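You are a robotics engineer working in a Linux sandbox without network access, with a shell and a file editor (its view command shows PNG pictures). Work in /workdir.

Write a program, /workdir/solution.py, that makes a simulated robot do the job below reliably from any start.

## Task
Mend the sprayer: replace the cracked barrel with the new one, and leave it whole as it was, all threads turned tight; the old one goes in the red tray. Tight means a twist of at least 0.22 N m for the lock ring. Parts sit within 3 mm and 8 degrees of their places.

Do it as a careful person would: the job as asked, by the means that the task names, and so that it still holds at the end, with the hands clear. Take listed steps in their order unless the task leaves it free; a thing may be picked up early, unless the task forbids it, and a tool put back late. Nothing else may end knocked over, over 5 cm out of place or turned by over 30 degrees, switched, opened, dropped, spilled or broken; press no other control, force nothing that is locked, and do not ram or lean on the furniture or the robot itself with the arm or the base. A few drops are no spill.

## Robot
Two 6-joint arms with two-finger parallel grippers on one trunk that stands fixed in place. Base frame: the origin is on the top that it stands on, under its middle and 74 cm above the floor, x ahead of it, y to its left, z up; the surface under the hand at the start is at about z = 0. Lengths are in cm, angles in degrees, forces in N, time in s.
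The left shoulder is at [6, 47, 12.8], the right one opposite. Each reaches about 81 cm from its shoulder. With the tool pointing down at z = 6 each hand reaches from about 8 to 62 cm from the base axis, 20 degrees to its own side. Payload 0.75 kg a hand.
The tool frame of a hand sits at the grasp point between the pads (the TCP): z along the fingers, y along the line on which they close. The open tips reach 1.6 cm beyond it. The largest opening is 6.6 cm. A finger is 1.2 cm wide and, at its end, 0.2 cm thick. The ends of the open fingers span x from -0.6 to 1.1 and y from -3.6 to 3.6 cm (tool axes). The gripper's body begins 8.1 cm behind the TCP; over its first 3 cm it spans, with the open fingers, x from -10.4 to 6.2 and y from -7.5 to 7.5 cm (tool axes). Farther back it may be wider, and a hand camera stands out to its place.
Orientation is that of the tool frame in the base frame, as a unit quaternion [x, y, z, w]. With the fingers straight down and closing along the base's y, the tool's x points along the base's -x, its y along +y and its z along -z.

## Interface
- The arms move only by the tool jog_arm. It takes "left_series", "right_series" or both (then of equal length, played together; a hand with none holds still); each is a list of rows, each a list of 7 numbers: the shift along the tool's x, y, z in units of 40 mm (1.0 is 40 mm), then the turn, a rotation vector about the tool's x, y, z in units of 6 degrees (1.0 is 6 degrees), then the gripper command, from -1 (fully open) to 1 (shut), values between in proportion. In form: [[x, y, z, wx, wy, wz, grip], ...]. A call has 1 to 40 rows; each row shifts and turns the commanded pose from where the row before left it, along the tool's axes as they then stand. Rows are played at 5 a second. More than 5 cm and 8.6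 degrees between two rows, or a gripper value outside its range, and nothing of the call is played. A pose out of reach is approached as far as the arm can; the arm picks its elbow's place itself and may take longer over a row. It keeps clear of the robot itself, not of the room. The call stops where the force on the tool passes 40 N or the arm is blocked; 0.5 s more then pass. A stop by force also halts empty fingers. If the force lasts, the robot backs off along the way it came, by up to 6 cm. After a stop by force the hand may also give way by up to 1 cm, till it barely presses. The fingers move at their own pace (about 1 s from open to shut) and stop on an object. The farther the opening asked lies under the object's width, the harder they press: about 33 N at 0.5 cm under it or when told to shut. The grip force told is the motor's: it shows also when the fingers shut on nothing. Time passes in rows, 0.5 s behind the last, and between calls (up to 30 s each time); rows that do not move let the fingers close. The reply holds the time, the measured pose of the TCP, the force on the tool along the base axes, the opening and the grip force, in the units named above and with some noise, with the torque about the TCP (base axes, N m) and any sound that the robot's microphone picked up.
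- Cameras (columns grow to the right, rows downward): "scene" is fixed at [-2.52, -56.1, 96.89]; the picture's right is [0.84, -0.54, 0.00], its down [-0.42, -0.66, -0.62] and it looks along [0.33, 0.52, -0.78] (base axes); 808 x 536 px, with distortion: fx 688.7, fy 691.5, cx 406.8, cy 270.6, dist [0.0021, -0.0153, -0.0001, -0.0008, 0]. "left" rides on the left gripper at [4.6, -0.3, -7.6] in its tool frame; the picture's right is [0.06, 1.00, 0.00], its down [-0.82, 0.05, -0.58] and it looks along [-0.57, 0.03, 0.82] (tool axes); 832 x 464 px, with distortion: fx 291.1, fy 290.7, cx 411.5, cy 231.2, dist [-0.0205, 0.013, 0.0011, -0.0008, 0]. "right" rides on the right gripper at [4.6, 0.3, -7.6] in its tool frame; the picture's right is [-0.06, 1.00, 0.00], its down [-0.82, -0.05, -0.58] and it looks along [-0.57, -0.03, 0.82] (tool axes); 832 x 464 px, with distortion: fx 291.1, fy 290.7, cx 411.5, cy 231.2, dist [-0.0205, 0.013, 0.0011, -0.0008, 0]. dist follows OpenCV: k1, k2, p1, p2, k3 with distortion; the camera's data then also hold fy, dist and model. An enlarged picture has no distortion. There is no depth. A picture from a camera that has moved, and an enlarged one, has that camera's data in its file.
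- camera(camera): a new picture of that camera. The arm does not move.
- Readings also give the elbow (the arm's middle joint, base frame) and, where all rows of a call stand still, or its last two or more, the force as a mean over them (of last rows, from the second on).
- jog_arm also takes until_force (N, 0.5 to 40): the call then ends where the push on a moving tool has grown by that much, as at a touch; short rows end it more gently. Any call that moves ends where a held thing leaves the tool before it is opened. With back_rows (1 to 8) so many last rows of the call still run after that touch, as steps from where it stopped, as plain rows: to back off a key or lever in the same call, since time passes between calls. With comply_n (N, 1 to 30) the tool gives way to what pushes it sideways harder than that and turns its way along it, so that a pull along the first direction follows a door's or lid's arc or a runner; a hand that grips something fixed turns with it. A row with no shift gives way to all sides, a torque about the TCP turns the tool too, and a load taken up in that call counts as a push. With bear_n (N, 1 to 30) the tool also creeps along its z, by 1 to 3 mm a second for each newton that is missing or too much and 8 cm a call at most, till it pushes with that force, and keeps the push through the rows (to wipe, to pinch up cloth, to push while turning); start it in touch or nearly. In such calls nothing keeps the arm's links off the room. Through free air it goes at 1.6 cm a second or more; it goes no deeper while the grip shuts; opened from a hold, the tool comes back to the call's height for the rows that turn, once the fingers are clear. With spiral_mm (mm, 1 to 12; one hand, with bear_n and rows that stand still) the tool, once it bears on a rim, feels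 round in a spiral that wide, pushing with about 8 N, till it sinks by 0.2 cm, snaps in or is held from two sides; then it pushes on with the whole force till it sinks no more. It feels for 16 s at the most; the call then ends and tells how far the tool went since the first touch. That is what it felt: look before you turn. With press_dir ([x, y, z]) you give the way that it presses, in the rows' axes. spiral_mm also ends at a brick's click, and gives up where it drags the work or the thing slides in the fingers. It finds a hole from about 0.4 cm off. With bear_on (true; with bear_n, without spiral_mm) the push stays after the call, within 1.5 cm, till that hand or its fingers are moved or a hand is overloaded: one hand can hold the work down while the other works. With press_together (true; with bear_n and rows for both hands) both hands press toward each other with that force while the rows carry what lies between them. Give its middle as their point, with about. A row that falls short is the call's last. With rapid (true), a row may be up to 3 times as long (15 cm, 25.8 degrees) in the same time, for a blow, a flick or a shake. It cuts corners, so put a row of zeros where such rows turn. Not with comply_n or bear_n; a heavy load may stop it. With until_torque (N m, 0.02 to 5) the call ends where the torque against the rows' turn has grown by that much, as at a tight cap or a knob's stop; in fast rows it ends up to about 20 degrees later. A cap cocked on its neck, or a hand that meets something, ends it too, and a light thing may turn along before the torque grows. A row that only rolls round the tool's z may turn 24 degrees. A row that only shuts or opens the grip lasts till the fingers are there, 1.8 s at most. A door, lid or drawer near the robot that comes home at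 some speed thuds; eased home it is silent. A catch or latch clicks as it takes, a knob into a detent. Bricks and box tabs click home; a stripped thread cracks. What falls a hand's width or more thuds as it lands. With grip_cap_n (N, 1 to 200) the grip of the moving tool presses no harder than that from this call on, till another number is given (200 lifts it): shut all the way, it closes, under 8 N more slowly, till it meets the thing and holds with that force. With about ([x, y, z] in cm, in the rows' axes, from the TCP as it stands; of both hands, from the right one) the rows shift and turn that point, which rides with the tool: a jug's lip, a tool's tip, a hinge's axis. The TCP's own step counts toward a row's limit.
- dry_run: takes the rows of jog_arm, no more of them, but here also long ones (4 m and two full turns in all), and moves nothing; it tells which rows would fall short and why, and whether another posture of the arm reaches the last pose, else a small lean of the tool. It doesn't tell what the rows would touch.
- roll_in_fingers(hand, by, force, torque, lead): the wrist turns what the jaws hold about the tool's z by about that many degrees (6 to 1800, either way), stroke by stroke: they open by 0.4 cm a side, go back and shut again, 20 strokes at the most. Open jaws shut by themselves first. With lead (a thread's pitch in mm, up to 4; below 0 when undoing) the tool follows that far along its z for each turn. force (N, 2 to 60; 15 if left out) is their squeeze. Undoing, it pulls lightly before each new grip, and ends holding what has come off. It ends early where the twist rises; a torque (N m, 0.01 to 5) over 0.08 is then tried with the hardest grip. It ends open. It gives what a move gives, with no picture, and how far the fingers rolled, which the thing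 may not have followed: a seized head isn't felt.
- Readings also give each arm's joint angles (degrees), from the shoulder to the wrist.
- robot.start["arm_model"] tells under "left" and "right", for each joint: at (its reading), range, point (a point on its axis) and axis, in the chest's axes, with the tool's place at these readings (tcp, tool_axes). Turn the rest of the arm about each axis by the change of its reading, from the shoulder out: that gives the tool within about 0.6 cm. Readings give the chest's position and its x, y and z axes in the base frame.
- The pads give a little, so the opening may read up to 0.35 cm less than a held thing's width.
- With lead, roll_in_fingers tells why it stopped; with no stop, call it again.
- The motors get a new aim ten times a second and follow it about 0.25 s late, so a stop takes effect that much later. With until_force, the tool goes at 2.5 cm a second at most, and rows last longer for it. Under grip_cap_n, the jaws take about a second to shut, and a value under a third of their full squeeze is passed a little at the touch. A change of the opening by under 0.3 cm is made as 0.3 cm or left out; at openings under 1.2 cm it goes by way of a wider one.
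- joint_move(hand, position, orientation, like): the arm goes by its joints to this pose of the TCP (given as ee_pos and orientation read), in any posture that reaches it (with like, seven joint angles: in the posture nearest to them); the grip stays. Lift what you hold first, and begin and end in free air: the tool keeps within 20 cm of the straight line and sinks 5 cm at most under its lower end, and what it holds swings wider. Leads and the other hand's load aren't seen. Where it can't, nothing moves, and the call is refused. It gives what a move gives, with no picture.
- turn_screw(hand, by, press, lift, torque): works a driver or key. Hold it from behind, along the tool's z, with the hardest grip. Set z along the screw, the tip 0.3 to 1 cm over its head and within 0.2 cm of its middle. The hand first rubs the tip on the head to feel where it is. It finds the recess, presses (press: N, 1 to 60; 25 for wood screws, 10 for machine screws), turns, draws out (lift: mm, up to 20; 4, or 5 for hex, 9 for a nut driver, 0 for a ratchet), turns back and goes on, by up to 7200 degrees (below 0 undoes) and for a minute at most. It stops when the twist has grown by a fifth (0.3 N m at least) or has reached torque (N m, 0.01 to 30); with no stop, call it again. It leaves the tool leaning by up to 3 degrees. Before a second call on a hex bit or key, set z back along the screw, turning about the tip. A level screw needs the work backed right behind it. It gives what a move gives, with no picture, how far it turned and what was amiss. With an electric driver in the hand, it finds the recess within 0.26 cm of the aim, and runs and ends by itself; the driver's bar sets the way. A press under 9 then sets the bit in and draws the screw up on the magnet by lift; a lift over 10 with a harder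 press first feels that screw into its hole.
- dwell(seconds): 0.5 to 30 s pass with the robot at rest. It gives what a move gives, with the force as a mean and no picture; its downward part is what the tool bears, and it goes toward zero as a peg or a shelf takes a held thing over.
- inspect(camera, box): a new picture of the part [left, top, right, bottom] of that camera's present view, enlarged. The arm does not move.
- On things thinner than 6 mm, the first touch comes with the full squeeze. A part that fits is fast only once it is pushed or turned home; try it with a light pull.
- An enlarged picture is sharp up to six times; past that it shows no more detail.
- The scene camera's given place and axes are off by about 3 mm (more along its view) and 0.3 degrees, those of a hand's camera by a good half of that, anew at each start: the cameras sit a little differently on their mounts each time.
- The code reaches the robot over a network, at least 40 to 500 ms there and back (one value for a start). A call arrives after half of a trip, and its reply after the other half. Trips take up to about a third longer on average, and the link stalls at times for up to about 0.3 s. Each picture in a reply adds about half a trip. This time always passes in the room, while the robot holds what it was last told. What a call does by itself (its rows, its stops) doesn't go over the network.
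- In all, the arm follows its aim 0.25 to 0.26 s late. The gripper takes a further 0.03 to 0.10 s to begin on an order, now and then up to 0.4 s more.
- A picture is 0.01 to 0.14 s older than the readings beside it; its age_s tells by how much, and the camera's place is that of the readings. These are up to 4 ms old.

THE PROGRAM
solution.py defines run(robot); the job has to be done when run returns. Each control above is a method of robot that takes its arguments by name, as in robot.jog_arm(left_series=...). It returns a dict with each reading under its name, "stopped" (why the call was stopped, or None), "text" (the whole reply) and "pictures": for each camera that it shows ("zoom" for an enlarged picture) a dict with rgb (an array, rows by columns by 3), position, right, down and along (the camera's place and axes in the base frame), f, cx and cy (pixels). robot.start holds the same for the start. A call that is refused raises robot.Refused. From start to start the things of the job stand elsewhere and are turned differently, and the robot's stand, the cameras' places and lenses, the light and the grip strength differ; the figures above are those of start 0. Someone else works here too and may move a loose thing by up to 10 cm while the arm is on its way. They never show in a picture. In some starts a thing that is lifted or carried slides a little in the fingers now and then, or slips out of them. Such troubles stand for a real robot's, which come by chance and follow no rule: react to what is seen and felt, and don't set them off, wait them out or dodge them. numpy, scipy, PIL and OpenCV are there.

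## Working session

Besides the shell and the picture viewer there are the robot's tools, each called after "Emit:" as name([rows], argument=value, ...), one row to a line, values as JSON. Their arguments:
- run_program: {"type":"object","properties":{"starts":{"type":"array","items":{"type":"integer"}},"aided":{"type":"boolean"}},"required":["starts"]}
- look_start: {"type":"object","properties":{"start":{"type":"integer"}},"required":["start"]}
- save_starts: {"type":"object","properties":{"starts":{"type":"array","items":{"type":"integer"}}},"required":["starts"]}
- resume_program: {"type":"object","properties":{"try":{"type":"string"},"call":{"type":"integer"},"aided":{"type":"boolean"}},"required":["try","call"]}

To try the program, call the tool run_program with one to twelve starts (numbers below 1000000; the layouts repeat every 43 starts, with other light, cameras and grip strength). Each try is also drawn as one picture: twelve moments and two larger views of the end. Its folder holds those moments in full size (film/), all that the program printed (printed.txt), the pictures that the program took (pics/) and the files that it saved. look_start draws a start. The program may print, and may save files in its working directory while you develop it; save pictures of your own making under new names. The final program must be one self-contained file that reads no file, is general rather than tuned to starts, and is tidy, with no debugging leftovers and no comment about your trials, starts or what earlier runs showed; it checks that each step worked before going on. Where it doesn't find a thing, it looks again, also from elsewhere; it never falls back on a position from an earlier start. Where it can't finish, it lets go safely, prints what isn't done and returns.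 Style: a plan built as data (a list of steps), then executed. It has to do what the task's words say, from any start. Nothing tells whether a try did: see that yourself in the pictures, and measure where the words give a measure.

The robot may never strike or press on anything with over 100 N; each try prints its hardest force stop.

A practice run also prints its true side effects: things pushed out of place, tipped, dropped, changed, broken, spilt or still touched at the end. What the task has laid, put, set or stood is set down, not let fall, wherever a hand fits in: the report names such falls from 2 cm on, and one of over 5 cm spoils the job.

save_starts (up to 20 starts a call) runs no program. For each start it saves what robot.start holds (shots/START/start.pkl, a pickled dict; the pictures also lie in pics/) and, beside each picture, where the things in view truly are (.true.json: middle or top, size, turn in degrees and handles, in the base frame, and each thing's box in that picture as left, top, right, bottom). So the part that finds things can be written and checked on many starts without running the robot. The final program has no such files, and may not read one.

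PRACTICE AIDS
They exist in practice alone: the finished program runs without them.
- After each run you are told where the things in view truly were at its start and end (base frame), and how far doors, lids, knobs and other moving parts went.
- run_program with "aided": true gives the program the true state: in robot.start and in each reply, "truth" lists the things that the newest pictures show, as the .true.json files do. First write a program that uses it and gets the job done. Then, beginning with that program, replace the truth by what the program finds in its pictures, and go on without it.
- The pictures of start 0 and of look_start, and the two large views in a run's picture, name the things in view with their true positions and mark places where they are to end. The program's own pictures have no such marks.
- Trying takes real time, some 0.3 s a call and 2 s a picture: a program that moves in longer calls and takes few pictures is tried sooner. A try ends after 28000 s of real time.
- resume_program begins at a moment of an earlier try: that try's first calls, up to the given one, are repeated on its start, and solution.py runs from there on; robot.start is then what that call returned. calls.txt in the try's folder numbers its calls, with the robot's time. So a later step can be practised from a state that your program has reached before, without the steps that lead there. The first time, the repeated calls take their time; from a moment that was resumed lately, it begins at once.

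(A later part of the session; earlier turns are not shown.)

```bash
cd /workdir; cat src/k_job.py
```

```text
# ---------------------------------------------------------------- the job

WIND, STROKE = 150, 280  # how far the wrist is wound back for a stroke of the ring, and the stroke
COCKED_BEFORE = 420  # a ring that binds before it has turned so far is cocked on its thread
TIGHT_TWIST, BINDING_TWIST = 0.33, 0.18  # N m, over the wrist's own friction
OVERHEAD = 29.0  # a height at which the fingers clear whatever may stand in the sprayer
ASIDES = [(0.25, 0, 0), (-0.25, 0, 0), (0, 0.3, 0), (0, -0.3, 0), (0.5, 0, 0), (-0.5, 0, 0), (0, 0, 0)]
ATTEMPTS = 6


class Job(Holding):
    """Taking the pump apart and putting it together, with the left hand from above.
    Each step begins with no part in hand, and may be begun again after a mishap."""

    wound = THREAD_TURN  # how far the lock ring is on its thread

    def seat_of(self, part):
        return part.seat + (part is RING) * THREAD_PITCH * np.clip(THREAD_TURN - self.wound, 0, THREAD_TURN) / 360

    def in_line(self, height, wind=0):
        """A part's pose on the sprayer's axis. Unless the wrist is to be wound, it is always turned the same way
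        to the sprayer, with the fingers square on a barrel's facets."""
        heading = bearing(self.work_place.p - self.left.shoulder)
        square = ((heading - self.work_place.yaw) // FACET + 0.5) * FACET
        return (self.sprayer @ Pose(height * UP)).turned(heading + wind - self.sprayer.yaw if wind else square)

    def load_height(self):
        return (self.sprayer.inverse() @ self.left.load_pose).p[2]

    def come_over(self, pose):
        """Bring the left hand over the sprayer and see that it stands square on its foot."""
        self.travel(self.left, pose)
        view = self.sight_sprayer(2.0)
        if self.sprayer.tilt > 1.5 or self.sprayer.p[2] > 0.35:
            self.stand_afresh()
            view = self.sight_sprayer(1.5)
        return view

    def grip_in_sprayer(self, part, wind=0):
        """Bring the open fingers down round a part that is in the sprayer, and shut them."""
        def goal():
            return self.in_line(self.bench.fitted[part], wind) @ grasp

        self.hold_sprayer()
        arm, top = self.left, max(height + each.height for each, height in self.bench.fitted.items())
        grasp = part.grasp().shifted(-part.grasp().p * (1, 1, 0) * (part is RING))
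        over = top + 2.4 - goal().p[2]
        arm.opening = OPEN
        self.come_over(goal().raised(over + 1.5))
        arm.move(goal().raised(over))
        self.sight_sprayer(0.8)
        arm.move(goal().raised(1.0))
        arm.settle(goal(), 0.2)
        height = self.bench.fitted.pop(part)  # if the fingers miss it, it has to be looked for
        self.close_on(arm, part, grasp)
        self.bench.fitted[part] = height

    def leave_in_sprayer(self, part, height):
        self.left.load, self.bench.fitted[part] = None, height
        self.left.open()
        self.left.move(self.left.pose.raised(min(5, OVERHEAD - self.left.pose.p[2])))

    def eases_to(self, height, slack, turns=8):
        """Creep along the sprayer's axis till the load's foot is within `slack` of a height. Where it binds,
        turn it to and fro, ever farther: a barrel enters the neck only with its facets in line."""
        def arrived():
            return sense * (height - self.load_height()) < slack

        arm, sense = self.left, np.sign(height - self.load_height())
        way = sense * self.sprayer.axis
        for _ in range(5):
            arm.creep(way, abs(height - self.load_height()) + slack, 4.0)
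            if arrived():
                return True
            if not any(arm.bear(4.0, 1.4, way, 4.0 * k * (-1) ** k) > 0.45 or arrived() for k in range(1, turns + 1)):
                break
        return False

    def lift_out(self, part):
        """Draw the gripped part up and out. If it is pulled sideways, its foot may catch under the neck:
        then it is let down a little and tried again from another side."""
        arm, start = self.left, self.left.pose
        arm.load = part
        self.bench.fitted.pop(part, None)
        for aside in ASIDES:
            if self.load_height() > part.mouth or self.eases_to(part.mouth + 0.1, 0.1, turns=2):
                return arm.move(arm.pose.raised(max(part.mouth + 2.5 - self.load_height(), 0)))
            arm.creep(-self.sprayer.axis, 1.2, 4.0)
            arm.settle(start.raised(arm.pose.p[2] - start.p[2]).shifted(self.sprayer.R @ aside), 0.1)
        self.eases_to(self.seat_of(part), 0.55, turns=2)
        self.leave_in_sprayer(part, self.load_height())
        self.spot_in_sprayer(self.sight_sprayer(1.5), part)
        raise Trouble(f"the {part.name} sticks in the sprayer")

    def spot_in_sprayer(self, view, part):
        """Note at what height a view shows a part in the sprayer: in its seat, caught above it, or not there."""
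        self.bench.fitted.pop(part, None)
        fits, seat = [], self.seat_of(part)
        for height in np.arange(seat, part.mouth + 0.5, 0.8):
            guess = self.sprayer @ Pose(height * UP)
            fit = fit_outline(view, part.shape, guess, guess(part.middle), (0.2, 0.3, 3, 0.1), 0.6, self.bench.placed())
            middle = self.sprayer.inverse()(fit.pose(part.middle)) - part.middle
            if fit.quality > 0.7 and length(middle[:2]) < 0.8:
                seated = abs(middle[2] - seat) < 0.3 + 0.035 * part.height and fit.pose.tilt < part.askew
                fits.append((fit.quality + 0.1 * seated, seat if seated else middle[2]))
        if fits:
            self.bench.fitted[part] = max(fits)[1]

    def look_for(self, part):
        """Find a part that has got away: it has fallen into the sprayer, or else onto the table."""
        if part not in self.bench.fitted and part not in self.bench.places:
            if length((self.bench.lost.get(part, self.sprayer).p - self.sprayer.p)[:2]) < 9:
                self.hold_sprayer()
                self.spot_in_sprayer(self.come_over(self.in_line(part.mouth + 2) @ part.grasp()), part)
            if part not in self.bench.fitted:
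                self.find(part)

    def draw_out(self, part):
        self.grip_in_sprayer(part)
        self.lift_out(part)

    def remove(self, part):
        self.look_for(part)
        if part in self.bench.fitted:
            self.draw_out(part)
            self.park(self.left)

    def turn_ring(self, angle, rate, **options):
        """Returns whether a stop on torque came."""
        start = self.left.posture[5]
        try:
            return self.left.roll(angle, rate, **options)
        finally:
            self.wound += self.left.posture[5] - start
            self.bench.fitted[RING] = self.seat_of(RING)

    def wind_back(self, sense):
        self.left.roll(-sense * WIND - self.left.posture[5])

    def ring_comes_off(self):
        """Lift the gripped ring a little and see whether it comes by itself. If not, let it down again."""
        arm, start = self.left, self.left.pose
        arm.load, height = RING, self.bench.fitted.pop(RING)
        arm.move(start.raised(1.8).turned(STROKE - 2 * WIND), CREEP)
        self.check_hold(arm, self.sight_sprayer(1.5), free=False)
        if self.load_height() > height + 0.6:
            return True
        arm.move(Pose(start.p, arm.pose.R), CREEP)
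        return False

    def unscrew(self):
        self.look_for(RING)
        while RING in self.bench.fitted:
            if self.wound < -3 * STROKE:
                self.wound = 0
                raise Trouble("the lock ring doesn't come off")
            self.grip_in_sprayer(RING, -WIND)
            self.turn_ring(-30, 3.0)
            self.turn_ring(30 - STROKE, 14.0)
            if self.wound < -60 and self.ring_comes_off():
                self.lift_out(RING)
                return self.park(self.left)
            self.leave_in_sprayer(RING, self.seat_of(RING))
            self.wind_back(-1)

    def place_in_tray(self, arm, part, hold):
        """Where in the tray an arm can best stand a part: (rating, pose)."""
        cases = list(itertools.product((0, -1.5, 1.5), (0, -3.5, 3.5), range(0, 360, 30)))
        places = [self.bench.places[TRAY] @ standing(*case, TRAY_FLOOR) for case in cases]
        return self.ways_down(arm, part, hold, places, [0.2 * length(case[:2]) for case in cases], into=TRAY)

    def put_in_tray(self, arm):
        for _ in range(3):
            tray = self.bench.places[TRAY]
            rating, place = self.place_in_tray(arm, arm.load, arm.hold)
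            if not np.isfinite(rating):
                break
            self.travel(arm, (place @ arm.hold.inverse()).raised(6))
            view = self.watch(arm, TRAY, 3.0)
            if not view:
                self.find(TRAY, [arm])
            elif length((self.bench.places[TRAY].p - tray.p)[:2]) < 2:
                self.check_hold(arm, view)
                return self.set_down(arm, place.shifted((self.bench.places[TRAY].p - tray.p) * (1, 1, 0)))
        raise Trouble(f"the {arm.side} hand doesn't get to the tray")

    def is_in_tray(self, part):
        self.find(TRAY)
        self.find(part)
        middle = self.bench.places[TRAY].inverse()(self.bench.places[part](part.middle))
        return (np.abs(middle) < (3.8, 6.3, 6.8)).all()

    def keep_in_tray(self, part):
        for _ in range(3):
            if self.is_in_tray(part):
                return
            self.put_in_tray(self.take_for(part, self.place_in_tray))
        raise Trouble(f"the {part.name} doesn't stay in the tray")

    def discard(self, part):
        self.look_for(part)
        if part in self.bench.fitted:
            self.draw_out(part)
            self.put_in_tray(self.left)
        self.keep_in_tray(part)

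    def insert(self, part):
        """Line the load up with the sprayer's axis and lower it till it bears on its seat.
        Where it lands higher, try again a little aside."""
        def goal(height):
            return self.in_line(height).shifted(aside) @ arm.hold.inverse()

        arm, seat = self.left, self.seat_of(part)
        for count in range(5):
            aside = spin(137 * count) @ (0.06 * count, 0, 0)
            self.check_hold(arm, self.come_over(goal(part.mouth + 2.5)))
            arm.settle(goal(part.mouth + 1.8), 0.3)
            self.check_hold(arm, self.sight_sprayer(0.6))
            arm.settle(goal(part.gate + 0.9), 0.13)
            if self.eases_to(seat, 0.55):
                return self.leave_in_sprayer(part, seat)
            self.lift_out(part)
        raise Trouble(f"the {part.name} doesn't go in")

    def take_from_table(self, part):
        self.bring(part)
        self.hold_sprayer()
        rating, *way = best_way(self.grasps(self.left, part, [0]))
        if not np.isfinite(rating):
            self.let_go_of_sprayer()
            raise Trouble(f"the right hand is in the way of the {part.name}")
        self.pick_up(self.left, part, *way)

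    def install(self, part):
        self.look_for(part)
        if part not in self.bench.fitted:
            self.take_from_table(part)
        elif self.bench.fitted[part] != self.seat_of(part):
            self.draw_out(part)
        else:
            return
        self.insert(part)
        self.spot_in_sprayer(self.sight_sprayer(0.8), part)
        if self.bench.fitted.get(part) != self.seat_of(part):
            raise Trouble(f"the {part.name} isn't in its seat")

    def resists(self, twist):
        """Turn the ring on by single degrees to see whether its twist rises so far."""
        for _ in range(35):
            self.turn_ring(1.0, 1.0)
            if self.left.twist > twist:
                return True
        return False

    def tightening_stroke(self, frictions):
        """Turn the ring on, pressing it onto its thread at first, later slowly.
        Returns whether it has come to a stop."""
        arm = self.left
        while arm.posture[5] < STROKE - WIND - 10:
            early, left = self.wound < COCKED_BEFORE, STROKE - WIND - arm.posture[5]
            if early:
                stopped = self.turn_ring(min(left, 70), 10.0, until_torque=0.14, bear_n=3.0)
            else:
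                stopped = self.turn_ring(min(left, 45), 3.0, until_torque=0.12)
            friction = np.median(frictions) if frictions else 0.1
            if not stopped and arm.twist < friction + 0.15:
                frictions.append(arm.twist)
            elif self.resists(friction + (BINDING_TWIST if early else TIGHT_TWIST)):
                return True
        return False

    def tighten(self):
        self.install(RING)
        self.wound, frictions = max(self.wound, 0), []
        while self.wound < THREAD_TURN + 2 * STROKE:
            self.grip_in_sprayer(RING, WIND)
            stopped = self.tightening_stroke(frictions)
            self.leave_in_sprayer(RING, self.seat_of(RING))
            if stopped and self.wound > COCKED_BEFORE:
                return
            if stopped:
                break
            self.wind_back(1)
        self.wound = min(self.wound, THREAD_TURN)
        self.unscrew()
        raise Trouble("the lock ring didn't run true on its thread")

    def stand_clear(self):
        for arm in self.arms:
            self.go_home(arm)

    def recover(self):
        """After a mishap: let the sprayer down, set down a part that is still in hand, draw empty fingers back."""
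        if self.right.load is SPRAYER and self.right.pose.gap(self.steadying)[0] > 2:
            self.right.move(self.steadying)
        for arm in self.arms:
            over_sprayer = arm is self.left and self.work_place and length((arm.pose.p - self.sprayer.p)[:2]) < 5
            if arm.holds_part:
                if over_sprayer:
                    self.lift_out(arm.load)
                arm.move(arm.pose.raised(max(3 - arm.load_pose.p[2], 0)))
                self.overlook()
                self.park(arm, haste=0.1)
            elif arm.load is not SPRAYER or not arm.grips(HANDLE_WIDTH):
                if isinstance(arm.load, Part):
                    self.bench.lost[arm.load] = arm.load_pose
                arm.load = None
                arm.open()
                if over_sprayer or arm.pose.p[2] < 21:
                    arm.move(arm.pose.backed(OVERHEAD - arm.pose.p[2] if over_sprayer else 5))
        if self.right.load is not SPRAYER:
            self.find(SPRAYER)

    def give_up(self):
        for step in (self.recover, self.let_go_of_sprayer, self.stand_clear):
            try:
                step()
            except Exception as trouble:
                print("while letting go:", trouble)


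PLAN = [
    ("look over the table", Job.survey),
    ("choose a place to work", Job.choose_work_place),
    ("bring the new barrel within reach", Job.bring, NEW_BARREL),
    ("slide the sprayer there and steady it", Job.hold_sprayer),
    ("take off the dosing cup", Job.remove, CUP),
    ("take out the plunger", Job.remove, PLUNGER),
    ("unscrew the lock ring", Job.unscrew),
    ("put the cracked barrel in the red tray", Job.discard, OLD_BARREL),
    ("put in the new barrel", Job.install, NEW_BARREL),
    ("put on the lock ring", Job.install, RING),
    ("turn the lock ring tight", Job.tighten),
    ("put in the plunger", Job.install, PLUNGER),
    ("put on the dosing cup", Job.install, CUP),
    ("slide the sprayer back", Job.put_sprayer_back),
    ("see that the cracked barrel is still in the tray", Job.keep_in_tray, OLD_BARREL),
    ("take the hands clear", Job.stand_clear),
]


def carry_out(job, steps):
    for index, (name, action, *arguments) in enumerate(steps):
        for attempt in range(ATTEMPTS):
            try:
                if attempt:
                    job.recover()
                action(job, *arguments)
                break
            except Exception as trouble:
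                print(f"{name}: {trouble}")
        else:
            job.give_up()
            print("not done:", "; ".join(step[0] for step in steps[index:]))
            return
        print("done:", name)


def run(robot):
    carry_out(Job(robot), PLAN)
```

```bash
cd /workdir; cat src/g_arm.py src/h_rig.py
```

```text
# ---------------------------------------------------------------- moving an arm

JOINT_DOUBT = vec(0.6, 0.6, 0.8, 1.5, 1.5, 3.5)  # how far a joint may be off its reading
JOINT_PLAY = vec(0.12, 0.48, 0.4, 0.1, 0.16, 0.12)  # how far it trails its command
FAST, BRISK, SLOW, CREEP = 4.0, 2.5, 1.2, 0.4  # cm a row


class Trouble(Exception):
    """Something didn't go as meant."""


class Arm:
    """One arm. Its joints are truly off their readings by `errors`, which it learns from what its
    camera sees; all poses given to it and by it are true ones. `slack` is where each joint stands
    in its play, `hold` the pose of `load` in the tool's axes, and `misses` the poses where a pick failed."""

    def __init__(self, robot, side, readings):
        self.robot, self.side, self.readings = robot, side, readings
        self.shoulder = SHOULDERS[side]
        self.errors, self.doubt = np.zeros(6), np.diag(JOINT_DOUBT ** 2)
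        self.slack = np.zeros(6)
        self.opening = OPEN
        self.load, self.hold, self.misses = None, None, []
        self.mount_error = None
        self.camera_view(robot.start["pictures"][side])

    def read(self, name):
        return self.readings[f"{self.side}_{name}"]

    @property
    def posture(self):
        return np.delete(self.read("joint angles"), 2) * MIRRORS[self.side] + self.errors

    @property
    def pose_as_read(self):
        return Pose(self.read("ee_pos"), Rotation.from_quat(self.read("orientation")).as_matrix())

    @property
    def pose(self):
        error = tool_at(self.side, self.posture - self.errors).inverse() @ tool_at(self.side, self.posture)
        return self.pose_as_read @ error

    @property
    def load_pose(self):
        return self.pose @ self.hold

    @property
    def holds_part(self):
        return isinstance(self.load, Part) and self.read("grip_width") > 0.5

    @property
    def twist(self):
        """The torque that the hand feels against a positive roll."""
        return -float(np.dot(self.read("moment"), self.pose.axis))

    def reach_to(self, points):
        return np.linalg.norm((points - self.shoulder)[..., :2], axis=-1)

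    def balls(self, postures, opening=None):
        load = []
        if isinstance(self.load, Part):
            load = np.c_[self.hold(self.load.balls[:, :3]), self.load.balls[:, 3]]
        opening = self.read("grip_width") if opening is None else opening
        return arm_balls(self.side, postures, opening, load)

    def camera_view(self, picture):
        """A picture of this hand's camera, taken just now, with the camera in its true place."""
        view = View(picture, self.pose_as_read.inverse())
        if self.mount_error is None and self.load is None:
            self.mount_error = mount_error(view, self.read("grip_width"))
        view.pose = self.pose @ view.pose.shifted(0 if self.mount_error is None else self.mount_error)
        return view

    def learn(self, seen, true, doubts):
        """Correct the joint errors by a pose that was seen and is known within `doubts`.
        Returns the change that this makes to everything that the hand's camera saw."""
        def offset(a, b):
            return np.r_[b.p - a.p, turn_of(b.R @ a.R.T)]

        before, posture = self.pose, self.posture
        relative = tool_at(self.side, posture).inverse() @ seen
        slope = np.array([offset(seen, tool_at(self.side, posture + e) @ relative) for e in np.eye(6)]).T
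        doubt = self.doubt + np.diag((0.15 * JOINT_DOUBT) ** 2)
        gain = doubt @ slope.T @ np.linalg.inv(slope @ doubt @ slope.T + np.diag(np.square(doubts)))
        self.errors = self.errors + gain @ offset(seen, true)
        self.doubt = doubt - gain @ slope @ doubt
        return self.pose @ before.inverse()

    def jog(self, steps, **options):
        """Play steps (shift and turn, in the tool's axes). Returns whether a torque stop that was asked for came."""
        grip = 1 - 2 * self.opening / OPEN
        rows = [[*map(float, np.divide(step, (4, 4, 4, 6, 6, 6))), grip] for step in steps]
        for first in range(0, len(rows), 40):
            before = self.posture
            try:
                reply = self.robot.jog_arm(**{f"{self.side}_series": rows[first:first + 40]}, **options)
            except self.robot.Refused as refusal:
                raise Trouble(f"a move of the {self.side} arm was refused: {refusal}")
            self.readings.update(reply)
            moved, stopped = self.posture - before, reply["stopped"]
            self.slack = np.where(np.abs(moved) > 0.15, np.sign(moved) * JOINT_PLAY, self.slack)
            if stopped and "until_torque" in options and "torque" in stopped:
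                return True
            if stopped:
                raise Trouble(f"the {self.side} arm was stopped: {stopped}")
            if "out of reach" in reply["text"]:
                break
        return False

    def glide(self, path, pace):
        """Go through a row of poses, the first being where the hand is, easing in and out."""
        gaps = map(Pose.gap, path, path[1:])
        efforts = np.cumsum([0] + [max(shift / pace, angle / 7.5, 1e-4) for shift, angle in gaps])
        count = int(efforts[-1] + 2.6) if efforts[-1] > 0.5 else 1
        speeds = np.minimum(1, 0.4 * np.minimum(np.arange(count) + 1, count - np.arange(count)))
        marks = np.interp(efforts[-1] * np.cumsum(speeds) / speeds.sum(), efforts, np.arange(len(path)))
        poses = path[:1] + [path[int(mark)].toward(path[int(np.ceil(mark))], mark % 1) for mark in marks]
        steps = [a.inverse() @ b for a, b in zip(poses, poses[1:])]
        self.jog([np.r_[step.p, turn_of(step.R)] for step in steps])

    def pass_through(self, postures, pace):
        self.glide([tool_at(self.side, posture - self.errors) for posture in postures], pace)

    def follow(self, corners, pace):
        """Go by straight lines between postures."""
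        self.pass_through(along_corners(corners), pace)
        self.slack = np.sign(corners[-1] - corners[-2]) * JOINT_PLAY

    def move(self, goal, pace=SLOW):
        """Go straight to a pose nearby. Joints that turn back first take up their play."""
        start, end = (posture_for(self.side, pose) for pose in (self.pose, goal))
        if start is None or end is None:
            return self.glide([self.pose, goal], pace)
        change = end - start
        take_up = (np.abs(change) > 0.3 * JOINT_PLAY) * (np.sign(change) * JOINT_PLAY - self.slack)
        self.slack = (self.slack + change + take_up).clip(-JOINT_PLAY, JOINT_PLAY)
        self.pass_through([start, start + take_up, end + take_up], pace)

    def settle(self, goal, within):
        """Go to a pose, and go on correcting till the soft joints have got the load's foot, or the fingers, there."""
        tip = self.hold.p if self.holds_part else np.zeros(3)
        for _ in range(4):
            miss = length((goal(tip) - self.pose(tip)) * (1, 1, 0.6))
            if miss < within and self.pose.gap(goal)[1] < 0.4 + 4 * within:
                return
            self.move(goal)

    def roll(self, angle, rate=20.0, **options):
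        count = max(1, int(np.ceil(abs(angle) / rate)))
        return self.jog([(0, 0, 0, 0, 0, angle / count)] * count, **options)

    def bear(self, force, seconds, way, roll=0.0):
        """Creep one way for so long, pushing no harder than `force`. Returns how far the hand went."""
        start, steps = self.pose, np.zeros((int(5 * seconds), 6))
        steps[:2, 5] = roll / 2
        self.jog(steps, bear_n=force, press_dir=(way @ start.R).tolist())
        return float((self.pose.p - start.p) @ way)

    def creep(self, way, depth, force):
        """Go one way till something holds the hand back, by about `depth` at the most."""
        self.move(self.pose.shifted(0.35 * way))
        while depth > 0:
            seconds = np.clip(1.0 + depth / (0.4 * force), 1.2, 4.0)
            gone = self.bear(force, seconds, way)
            depth -= gone
            if gone < 0.08 * force * seconds:
                return

    def open(self, opening=OPEN):
        self.opening = opening
        self.jog([np.zeros(6)])

    def shut(self, force):
        self.opening = 0.0
        self.jog([np.zeros(6)] * 2, grip_cap_n=force)

    def grips(self, width):
        return abs(self.read("grip_width") - width) < 0.3


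# ---------------------------------------------------------------- getting about and finding things

ROOMY = 3.0
SEARCH_SPOTS = [vec(x, y, 0) for x, y in ((28, 0), (28, -22), (28, 24), (12, -14), (12, 18), (44, -10), (44, 16),
                                          (28, 44), (28, -38), (20, 66))]


def as_it_rests(thing, pose):
    """A fitted pose, made plumb if the thing stands and level about its axis if it lies."""
    middle = pose(thing.middle)
    if 30 < pose.tilt < 150:
        R = spin(bearing(pose.axis)) @ turn([0, pose.tilt, 0])
    else:
        R = swing(pose.axis, UP * np.sign(pose.axis[2])) @ pose.R
    return Pose(middle - R @ thing.middle, R)


class Rig:
    """Both arms, the cameras and the bench. An arm that holds nothing waits at home while the other moves."""

    def __init__(self, robot):
        self.robot, self.bench = robot, Bench()
        readings = dict(robot.start)
        self.left, self.right = self.arms = [Arm(robot, side, readings) for side in ("left", "right")]

    @property
    def sprayer(self):
        return self.bench.places[SPRAYER]

    def other(self, arm):
        return self.right if arm is self.left else self.left

    def gaps(self, arm, postures, but=(), opening=None):
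        """For each posture and ball of the arm: the gap to what is known by shape, and to the rest."""
        balls = arm.balls(postures, opening)[:, :-4]
        centres, radii = balls[..., :3], balls[..., 3]
        known, other = self.bench.distances(centres, but), self.other(arm)
        if other not in but:
            theirs = other.balls(other.posture)[0]
            to_other = (cdist(centres.reshape(-1, 3), theirs[:, :3]) - theirs[:, 3]).min(axis=1)
            known = np.minimum(known, to_other.reshape(radii.shape))
        return known - radii, self.bench.room_at(centres) - radii

    def rate(self, arm, choices, but=(), opening=None):
        """How good each choice (a row of poses) is: about the room it leaves, in cm; -inf if it won't do.
        The fingers and their load may come close to the table and into what is only charted."""
        rows = [postures_for(arm.side, poses) for poses in choices]
        able = [k for k, postures in enumerate(rows) if postures is not None]
        ratings = np.full(len(choices), -np.inf)
        if able:
            but = [*but] + [self.other(arm)] * (self.other(arm).load is None)
            postures = np.vstack([rows[k] for k in able])
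            known, rest = self.gaps(arm, postures, but, opening)
            tips = known.shape[1] - len(PALM_BALLS) - 10
            room = np.minimum(np.minimum(known, rest)[:, tips:].min(axis=1), known[:, :tips].min(axis=1) + 1)
            room = np.where(room > 0.3, room.clip(0, ROOMY) + 0.3 * rest[:, :10].min(axis=1).clip(-2, 1), -np.inf)
            ratings[able] = (room.reshape(len(able), -1).min(axis=1)
                             - strain(arm.side, postures).reshape(len(able), -1).max(axis=1))
        return ratings

    def shortfall(self, arm, leg, ends):
        """By how much a leg of a route comes too near something.
        Near the route's ends it may be as tight as they are."""
        postures = np.vstack([ends, along_corners(leg)])
        tcp = links(arm.side, postures)[3]
        slack = 0.2 * cdist(tcp[:2], tcp)[..., None]
        return max(((gap[:2, None] + slack).min(axis=0).clip(None, ROOMY) - gap).max()
                   for gap in self.gaps(arm, postures))

    def route(self, arm, *ends):
        """The corners of a short way between two postures that keeps clear of things, or None."""
        over = [lifted(arm.side, end, *how) for end in ends for how in itertools.product((14, 21, 28, 35), (0, 10, 20))]
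        aloft = [np.r_[swung, -25, 90, wrist] for swung in (ends[0][0], ends[1][0], 0)
                 for wrist in (ends[0][3:], ends[1][3:], (0, 90, 0))]
        corners = np.vstack([ends, np.unique(np.round(over + aloft, 1), axis=0)])
        costs, tried = cdist(corners / JOINT_STEPS, corners / JOINT_STEPS) + 4, set()
        while True:
            total, onward = dijkstra(costs, indices=1, return_predecessors=True)
            if np.isinf(total[0]):
                return None
            way = [0]
            while way[-1] != 1:
                way.append(onward[way[-1]])
            untried = {tuple(sorted(leg)) for leg in zip(way, way[1:])} - tried
            if not untried:
                return corners[way]
            for a, b in untried:
                shortfall = self.shortfall(arm, corners[[a, b]], ends)
                costs[[a, b], [b, a]] += 30 * max(shortfall - 0.4, 0) if shortfall < ROOMY - 0.8 else np.inf
            tried |= untried

    def cross(self, arm, goal):
        """Go to a pose through free air."""
        end = posture_for(arm.side, goal)
        corners = None if end is None else self.route(arm, arm.posture, end)
        if corners is None:
            raise Trouble(f"the {arm.side} arm finds no clear way to {goal.p.round(1)}")
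        arm.follow(corners, BRISK if arm.load else FAST)
        if not arm.pose.is_near(goal, 4, 12):
            raise Trouble(f"the {arm.side} arm didn't get to {goal.p.round(1)}")

    def go_home(self, arm):
        home = Pose(arm.shoulder * (1, 1, 0) + (23, 0, 33), pointing(0))
        if not arm.pose.is_near(home, 6, 6):
            self.cross(arm, home)

    def travel(self, arm, goal):
        if self.other(arm).load is None:
            self.go_home(self.other(arm))
        self.cross(arm, goal)

    def go_to_look(self, arm, thing, point, aside=0):
        """Bring the hand's camera to where it sees a point, from `aside` of the shoulder's bearing."""
        choices, drawbacks = [], []
        for swung, back, above in itertools.product((0, -25, 25, -50, 50), (12, 18, 24, 32), (0, 5, 10)):
            heading = bearing(point - arm.shoulder) + aside + swung
            height = max(21, thing.height + 3) + above
            pose = Pose(point * (1, 1, 0) + spin(heading) @ (-back, 0, height), pointing(heading))
            eye = pose(CAMERA_PLACE)
            hidden = cast(self.bench.placed(thing) + [(TRUNK, Pose())], eye, unit(point - eye)[None])[0][0]
            choices.append([pose])
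            drawbacks.append(abs(swung) / 50 + back / 12 + above / 10 + 3 * (hidden < length(point - eye)))
        ratings = self.rate(arm, choices) - drawbacks
        if np.isfinite(ratings.max()):
            self.travel(arm, choices[ratings.argmax()][0])
        return np.isfinite(ratings.max())

    def view(self, arm=None):
        """A new picture from a hand's camera, or from the scene camera."""
        name = arm.side if arm else "scene"
        picture = self.robot.camera(camera=name)["pictures"][name]
        view = arm.camera_view(picture) if arm else View(picture)
        for each in self.arms:
            balls = arm_balls(each.side, each.posture, each.read("grip_width"))[0] + (0, 0, 0, 0.6)
            view.block_by_balls(balls[-14:] if each is arm else balls)
        for hull, side in itertools.product(FINGER_HULLS if arm else (), (-1, 1)):
            view.block_by_hull(arm.pose((hull + (0, arm.read("grip_width") / 2 + 0.1, 0)) * (1, side, 1)))
        return view

    def locate(self, view, thing, radius, wary=False):
        """Fit a thing within `radius` of where it was; if it isn't there, anywhere in the view.
        When `wary`, a find elsewhere counts only if it is close by, in full sight and clear."""
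        def improve(fit, guesses, reach):
            for guess in guesses:
                if fit.merit < thing.convincing:
                    new = fit_outline(view, self.bench.shape(thing), guess, guess(thing.middle), freedom, reach, others)
                    fit = best([fit, self.bench.weigh(view, thing, new)])[0]
            return fit

        def polish(fit):
            return improve(fit, thing.second_guesses(fit.pose, view.pose.p), 0.1) if fit.quality > 0.4 else fit

        others = self.bench.placed(thing) + [(arm.load.shape, arm.load_pose) for arm in self.arms if arm.holds_part]
        pose, freedom = self.bench.places.get(thing), (radius, 0.3 + 0.1 * radius, 0.7 + 0.5 * radius, 6)
        near = polish(improve(NO_FIT, thing.guesses(pose), radius)) if pose else NO_FIT
        if near.merit > 0.65:
            return near
        found = polish(self.bench.hunt(view, thing, 52 if wary else np.inf))
        return near if wary and min(found.merit, found.share) < 0.7 else best([near, found])[0]

    def sight(self, arm, thing, radius):
        """Look at a thing with a hand's camera and note its place. The sprayer, while it stands free,
        also shows the arm how it is off. Returns the view, or None if the thing isn't seen."""
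        view, before = self.view(arm), self.bench.places.get(thing)
        fit = self.locate(view, thing, radius, wary=isinstance(thing, Part))
        if not fit:
            return None
        if thing is not SPRAYER:
            self.bench.note(thing, as_it_rests(thing, fit.pose))
        elif self.right.load is SPRAYER and self.right.grips(HANDLE_WIDTH):
            self.bench.note(thing, fit.pose)
        else:
            stayed = before and not arm.errors.any() and before.is_near(fit.pose, 4.5, 12)
            true, level = (before, 1.0) if stayed else (fit.pose, 20.0)
            middle = Pose(thing.middle)
            change = arm.learn(fit.pose @ middle, standing(*true(thing.middle)[:2], true.yaw) @ middle,
                               (level, level, 0.25, 0.7, 0.7, 1.2 * level))
            view.pose = change @ view.pose
            self.bench.note(thing, as_it_rests(thing, change @ fit.pose))
        return view

    def watch(self, arm, thing, radius):
        """Sight a thing, and do so again if it has shifted: it may still be on the move."""
        for _ in range(4):
            before, view = self.bench.places.get(thing), self.sight(arm, thing, radius)
            if not view or before and length((self.bench.places[thing].p - before.p)[:2]) < 0.9:
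                break
        return view

    def overlook(self, *things):
        """Chart the table from the scene camera, after noting where it shows these things."""
        view = self.view()
        for thing in things:
            fit = self.locate(view, thing, 3.0)
            if fit:
                self.bench.places[thing] = as_it_rests(thing, fit.pose)
        self.bench.chart(view, "scene")

    def looks_for(self, thing):
        """The points to look at for a thing, and from how far aside: where it last was,
        where the scene camera shows it, then all over."""
        def all_round(pose):
            return [(pose(thing.middle) * (1, 1, 0) + thing.middle, aside) for aside in (0, 50, -50) if pose]

        last = self.bench.last_pose(thing)
        yield from all_round(last)
        self.overlook(thing)
        if self.bench.places.get(thing) is not last:
            yield from all_round(self.bench.places.get(thing))
        yield from itertools.product(SEARCH_SPOTS, (0,))
        yield from itertools.product(SEARCH_SPOTS, (60,))

    def find(self, thing, arms=None):
        """Get a close look at a thing."""
        arms = arms or [arm for arm in self.arms if arm.load is None]
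        for point, aside in self.looks_for(thing):
            arm = min(arms, key=lambda arm: arm.reach_to(point) - 10 * (arm is self.left))
            if self.go_to_look(arm, thing, point, aside):
                view = self.sight(arm, thing, 4.0)
                if view:
                    return self.bench.chart(view, "hand")
        if isinstance(thing, Part):
            self.bench.lose(thing)
        raise Trouble(f"the {thing.name} is nowhere to be seen")
```

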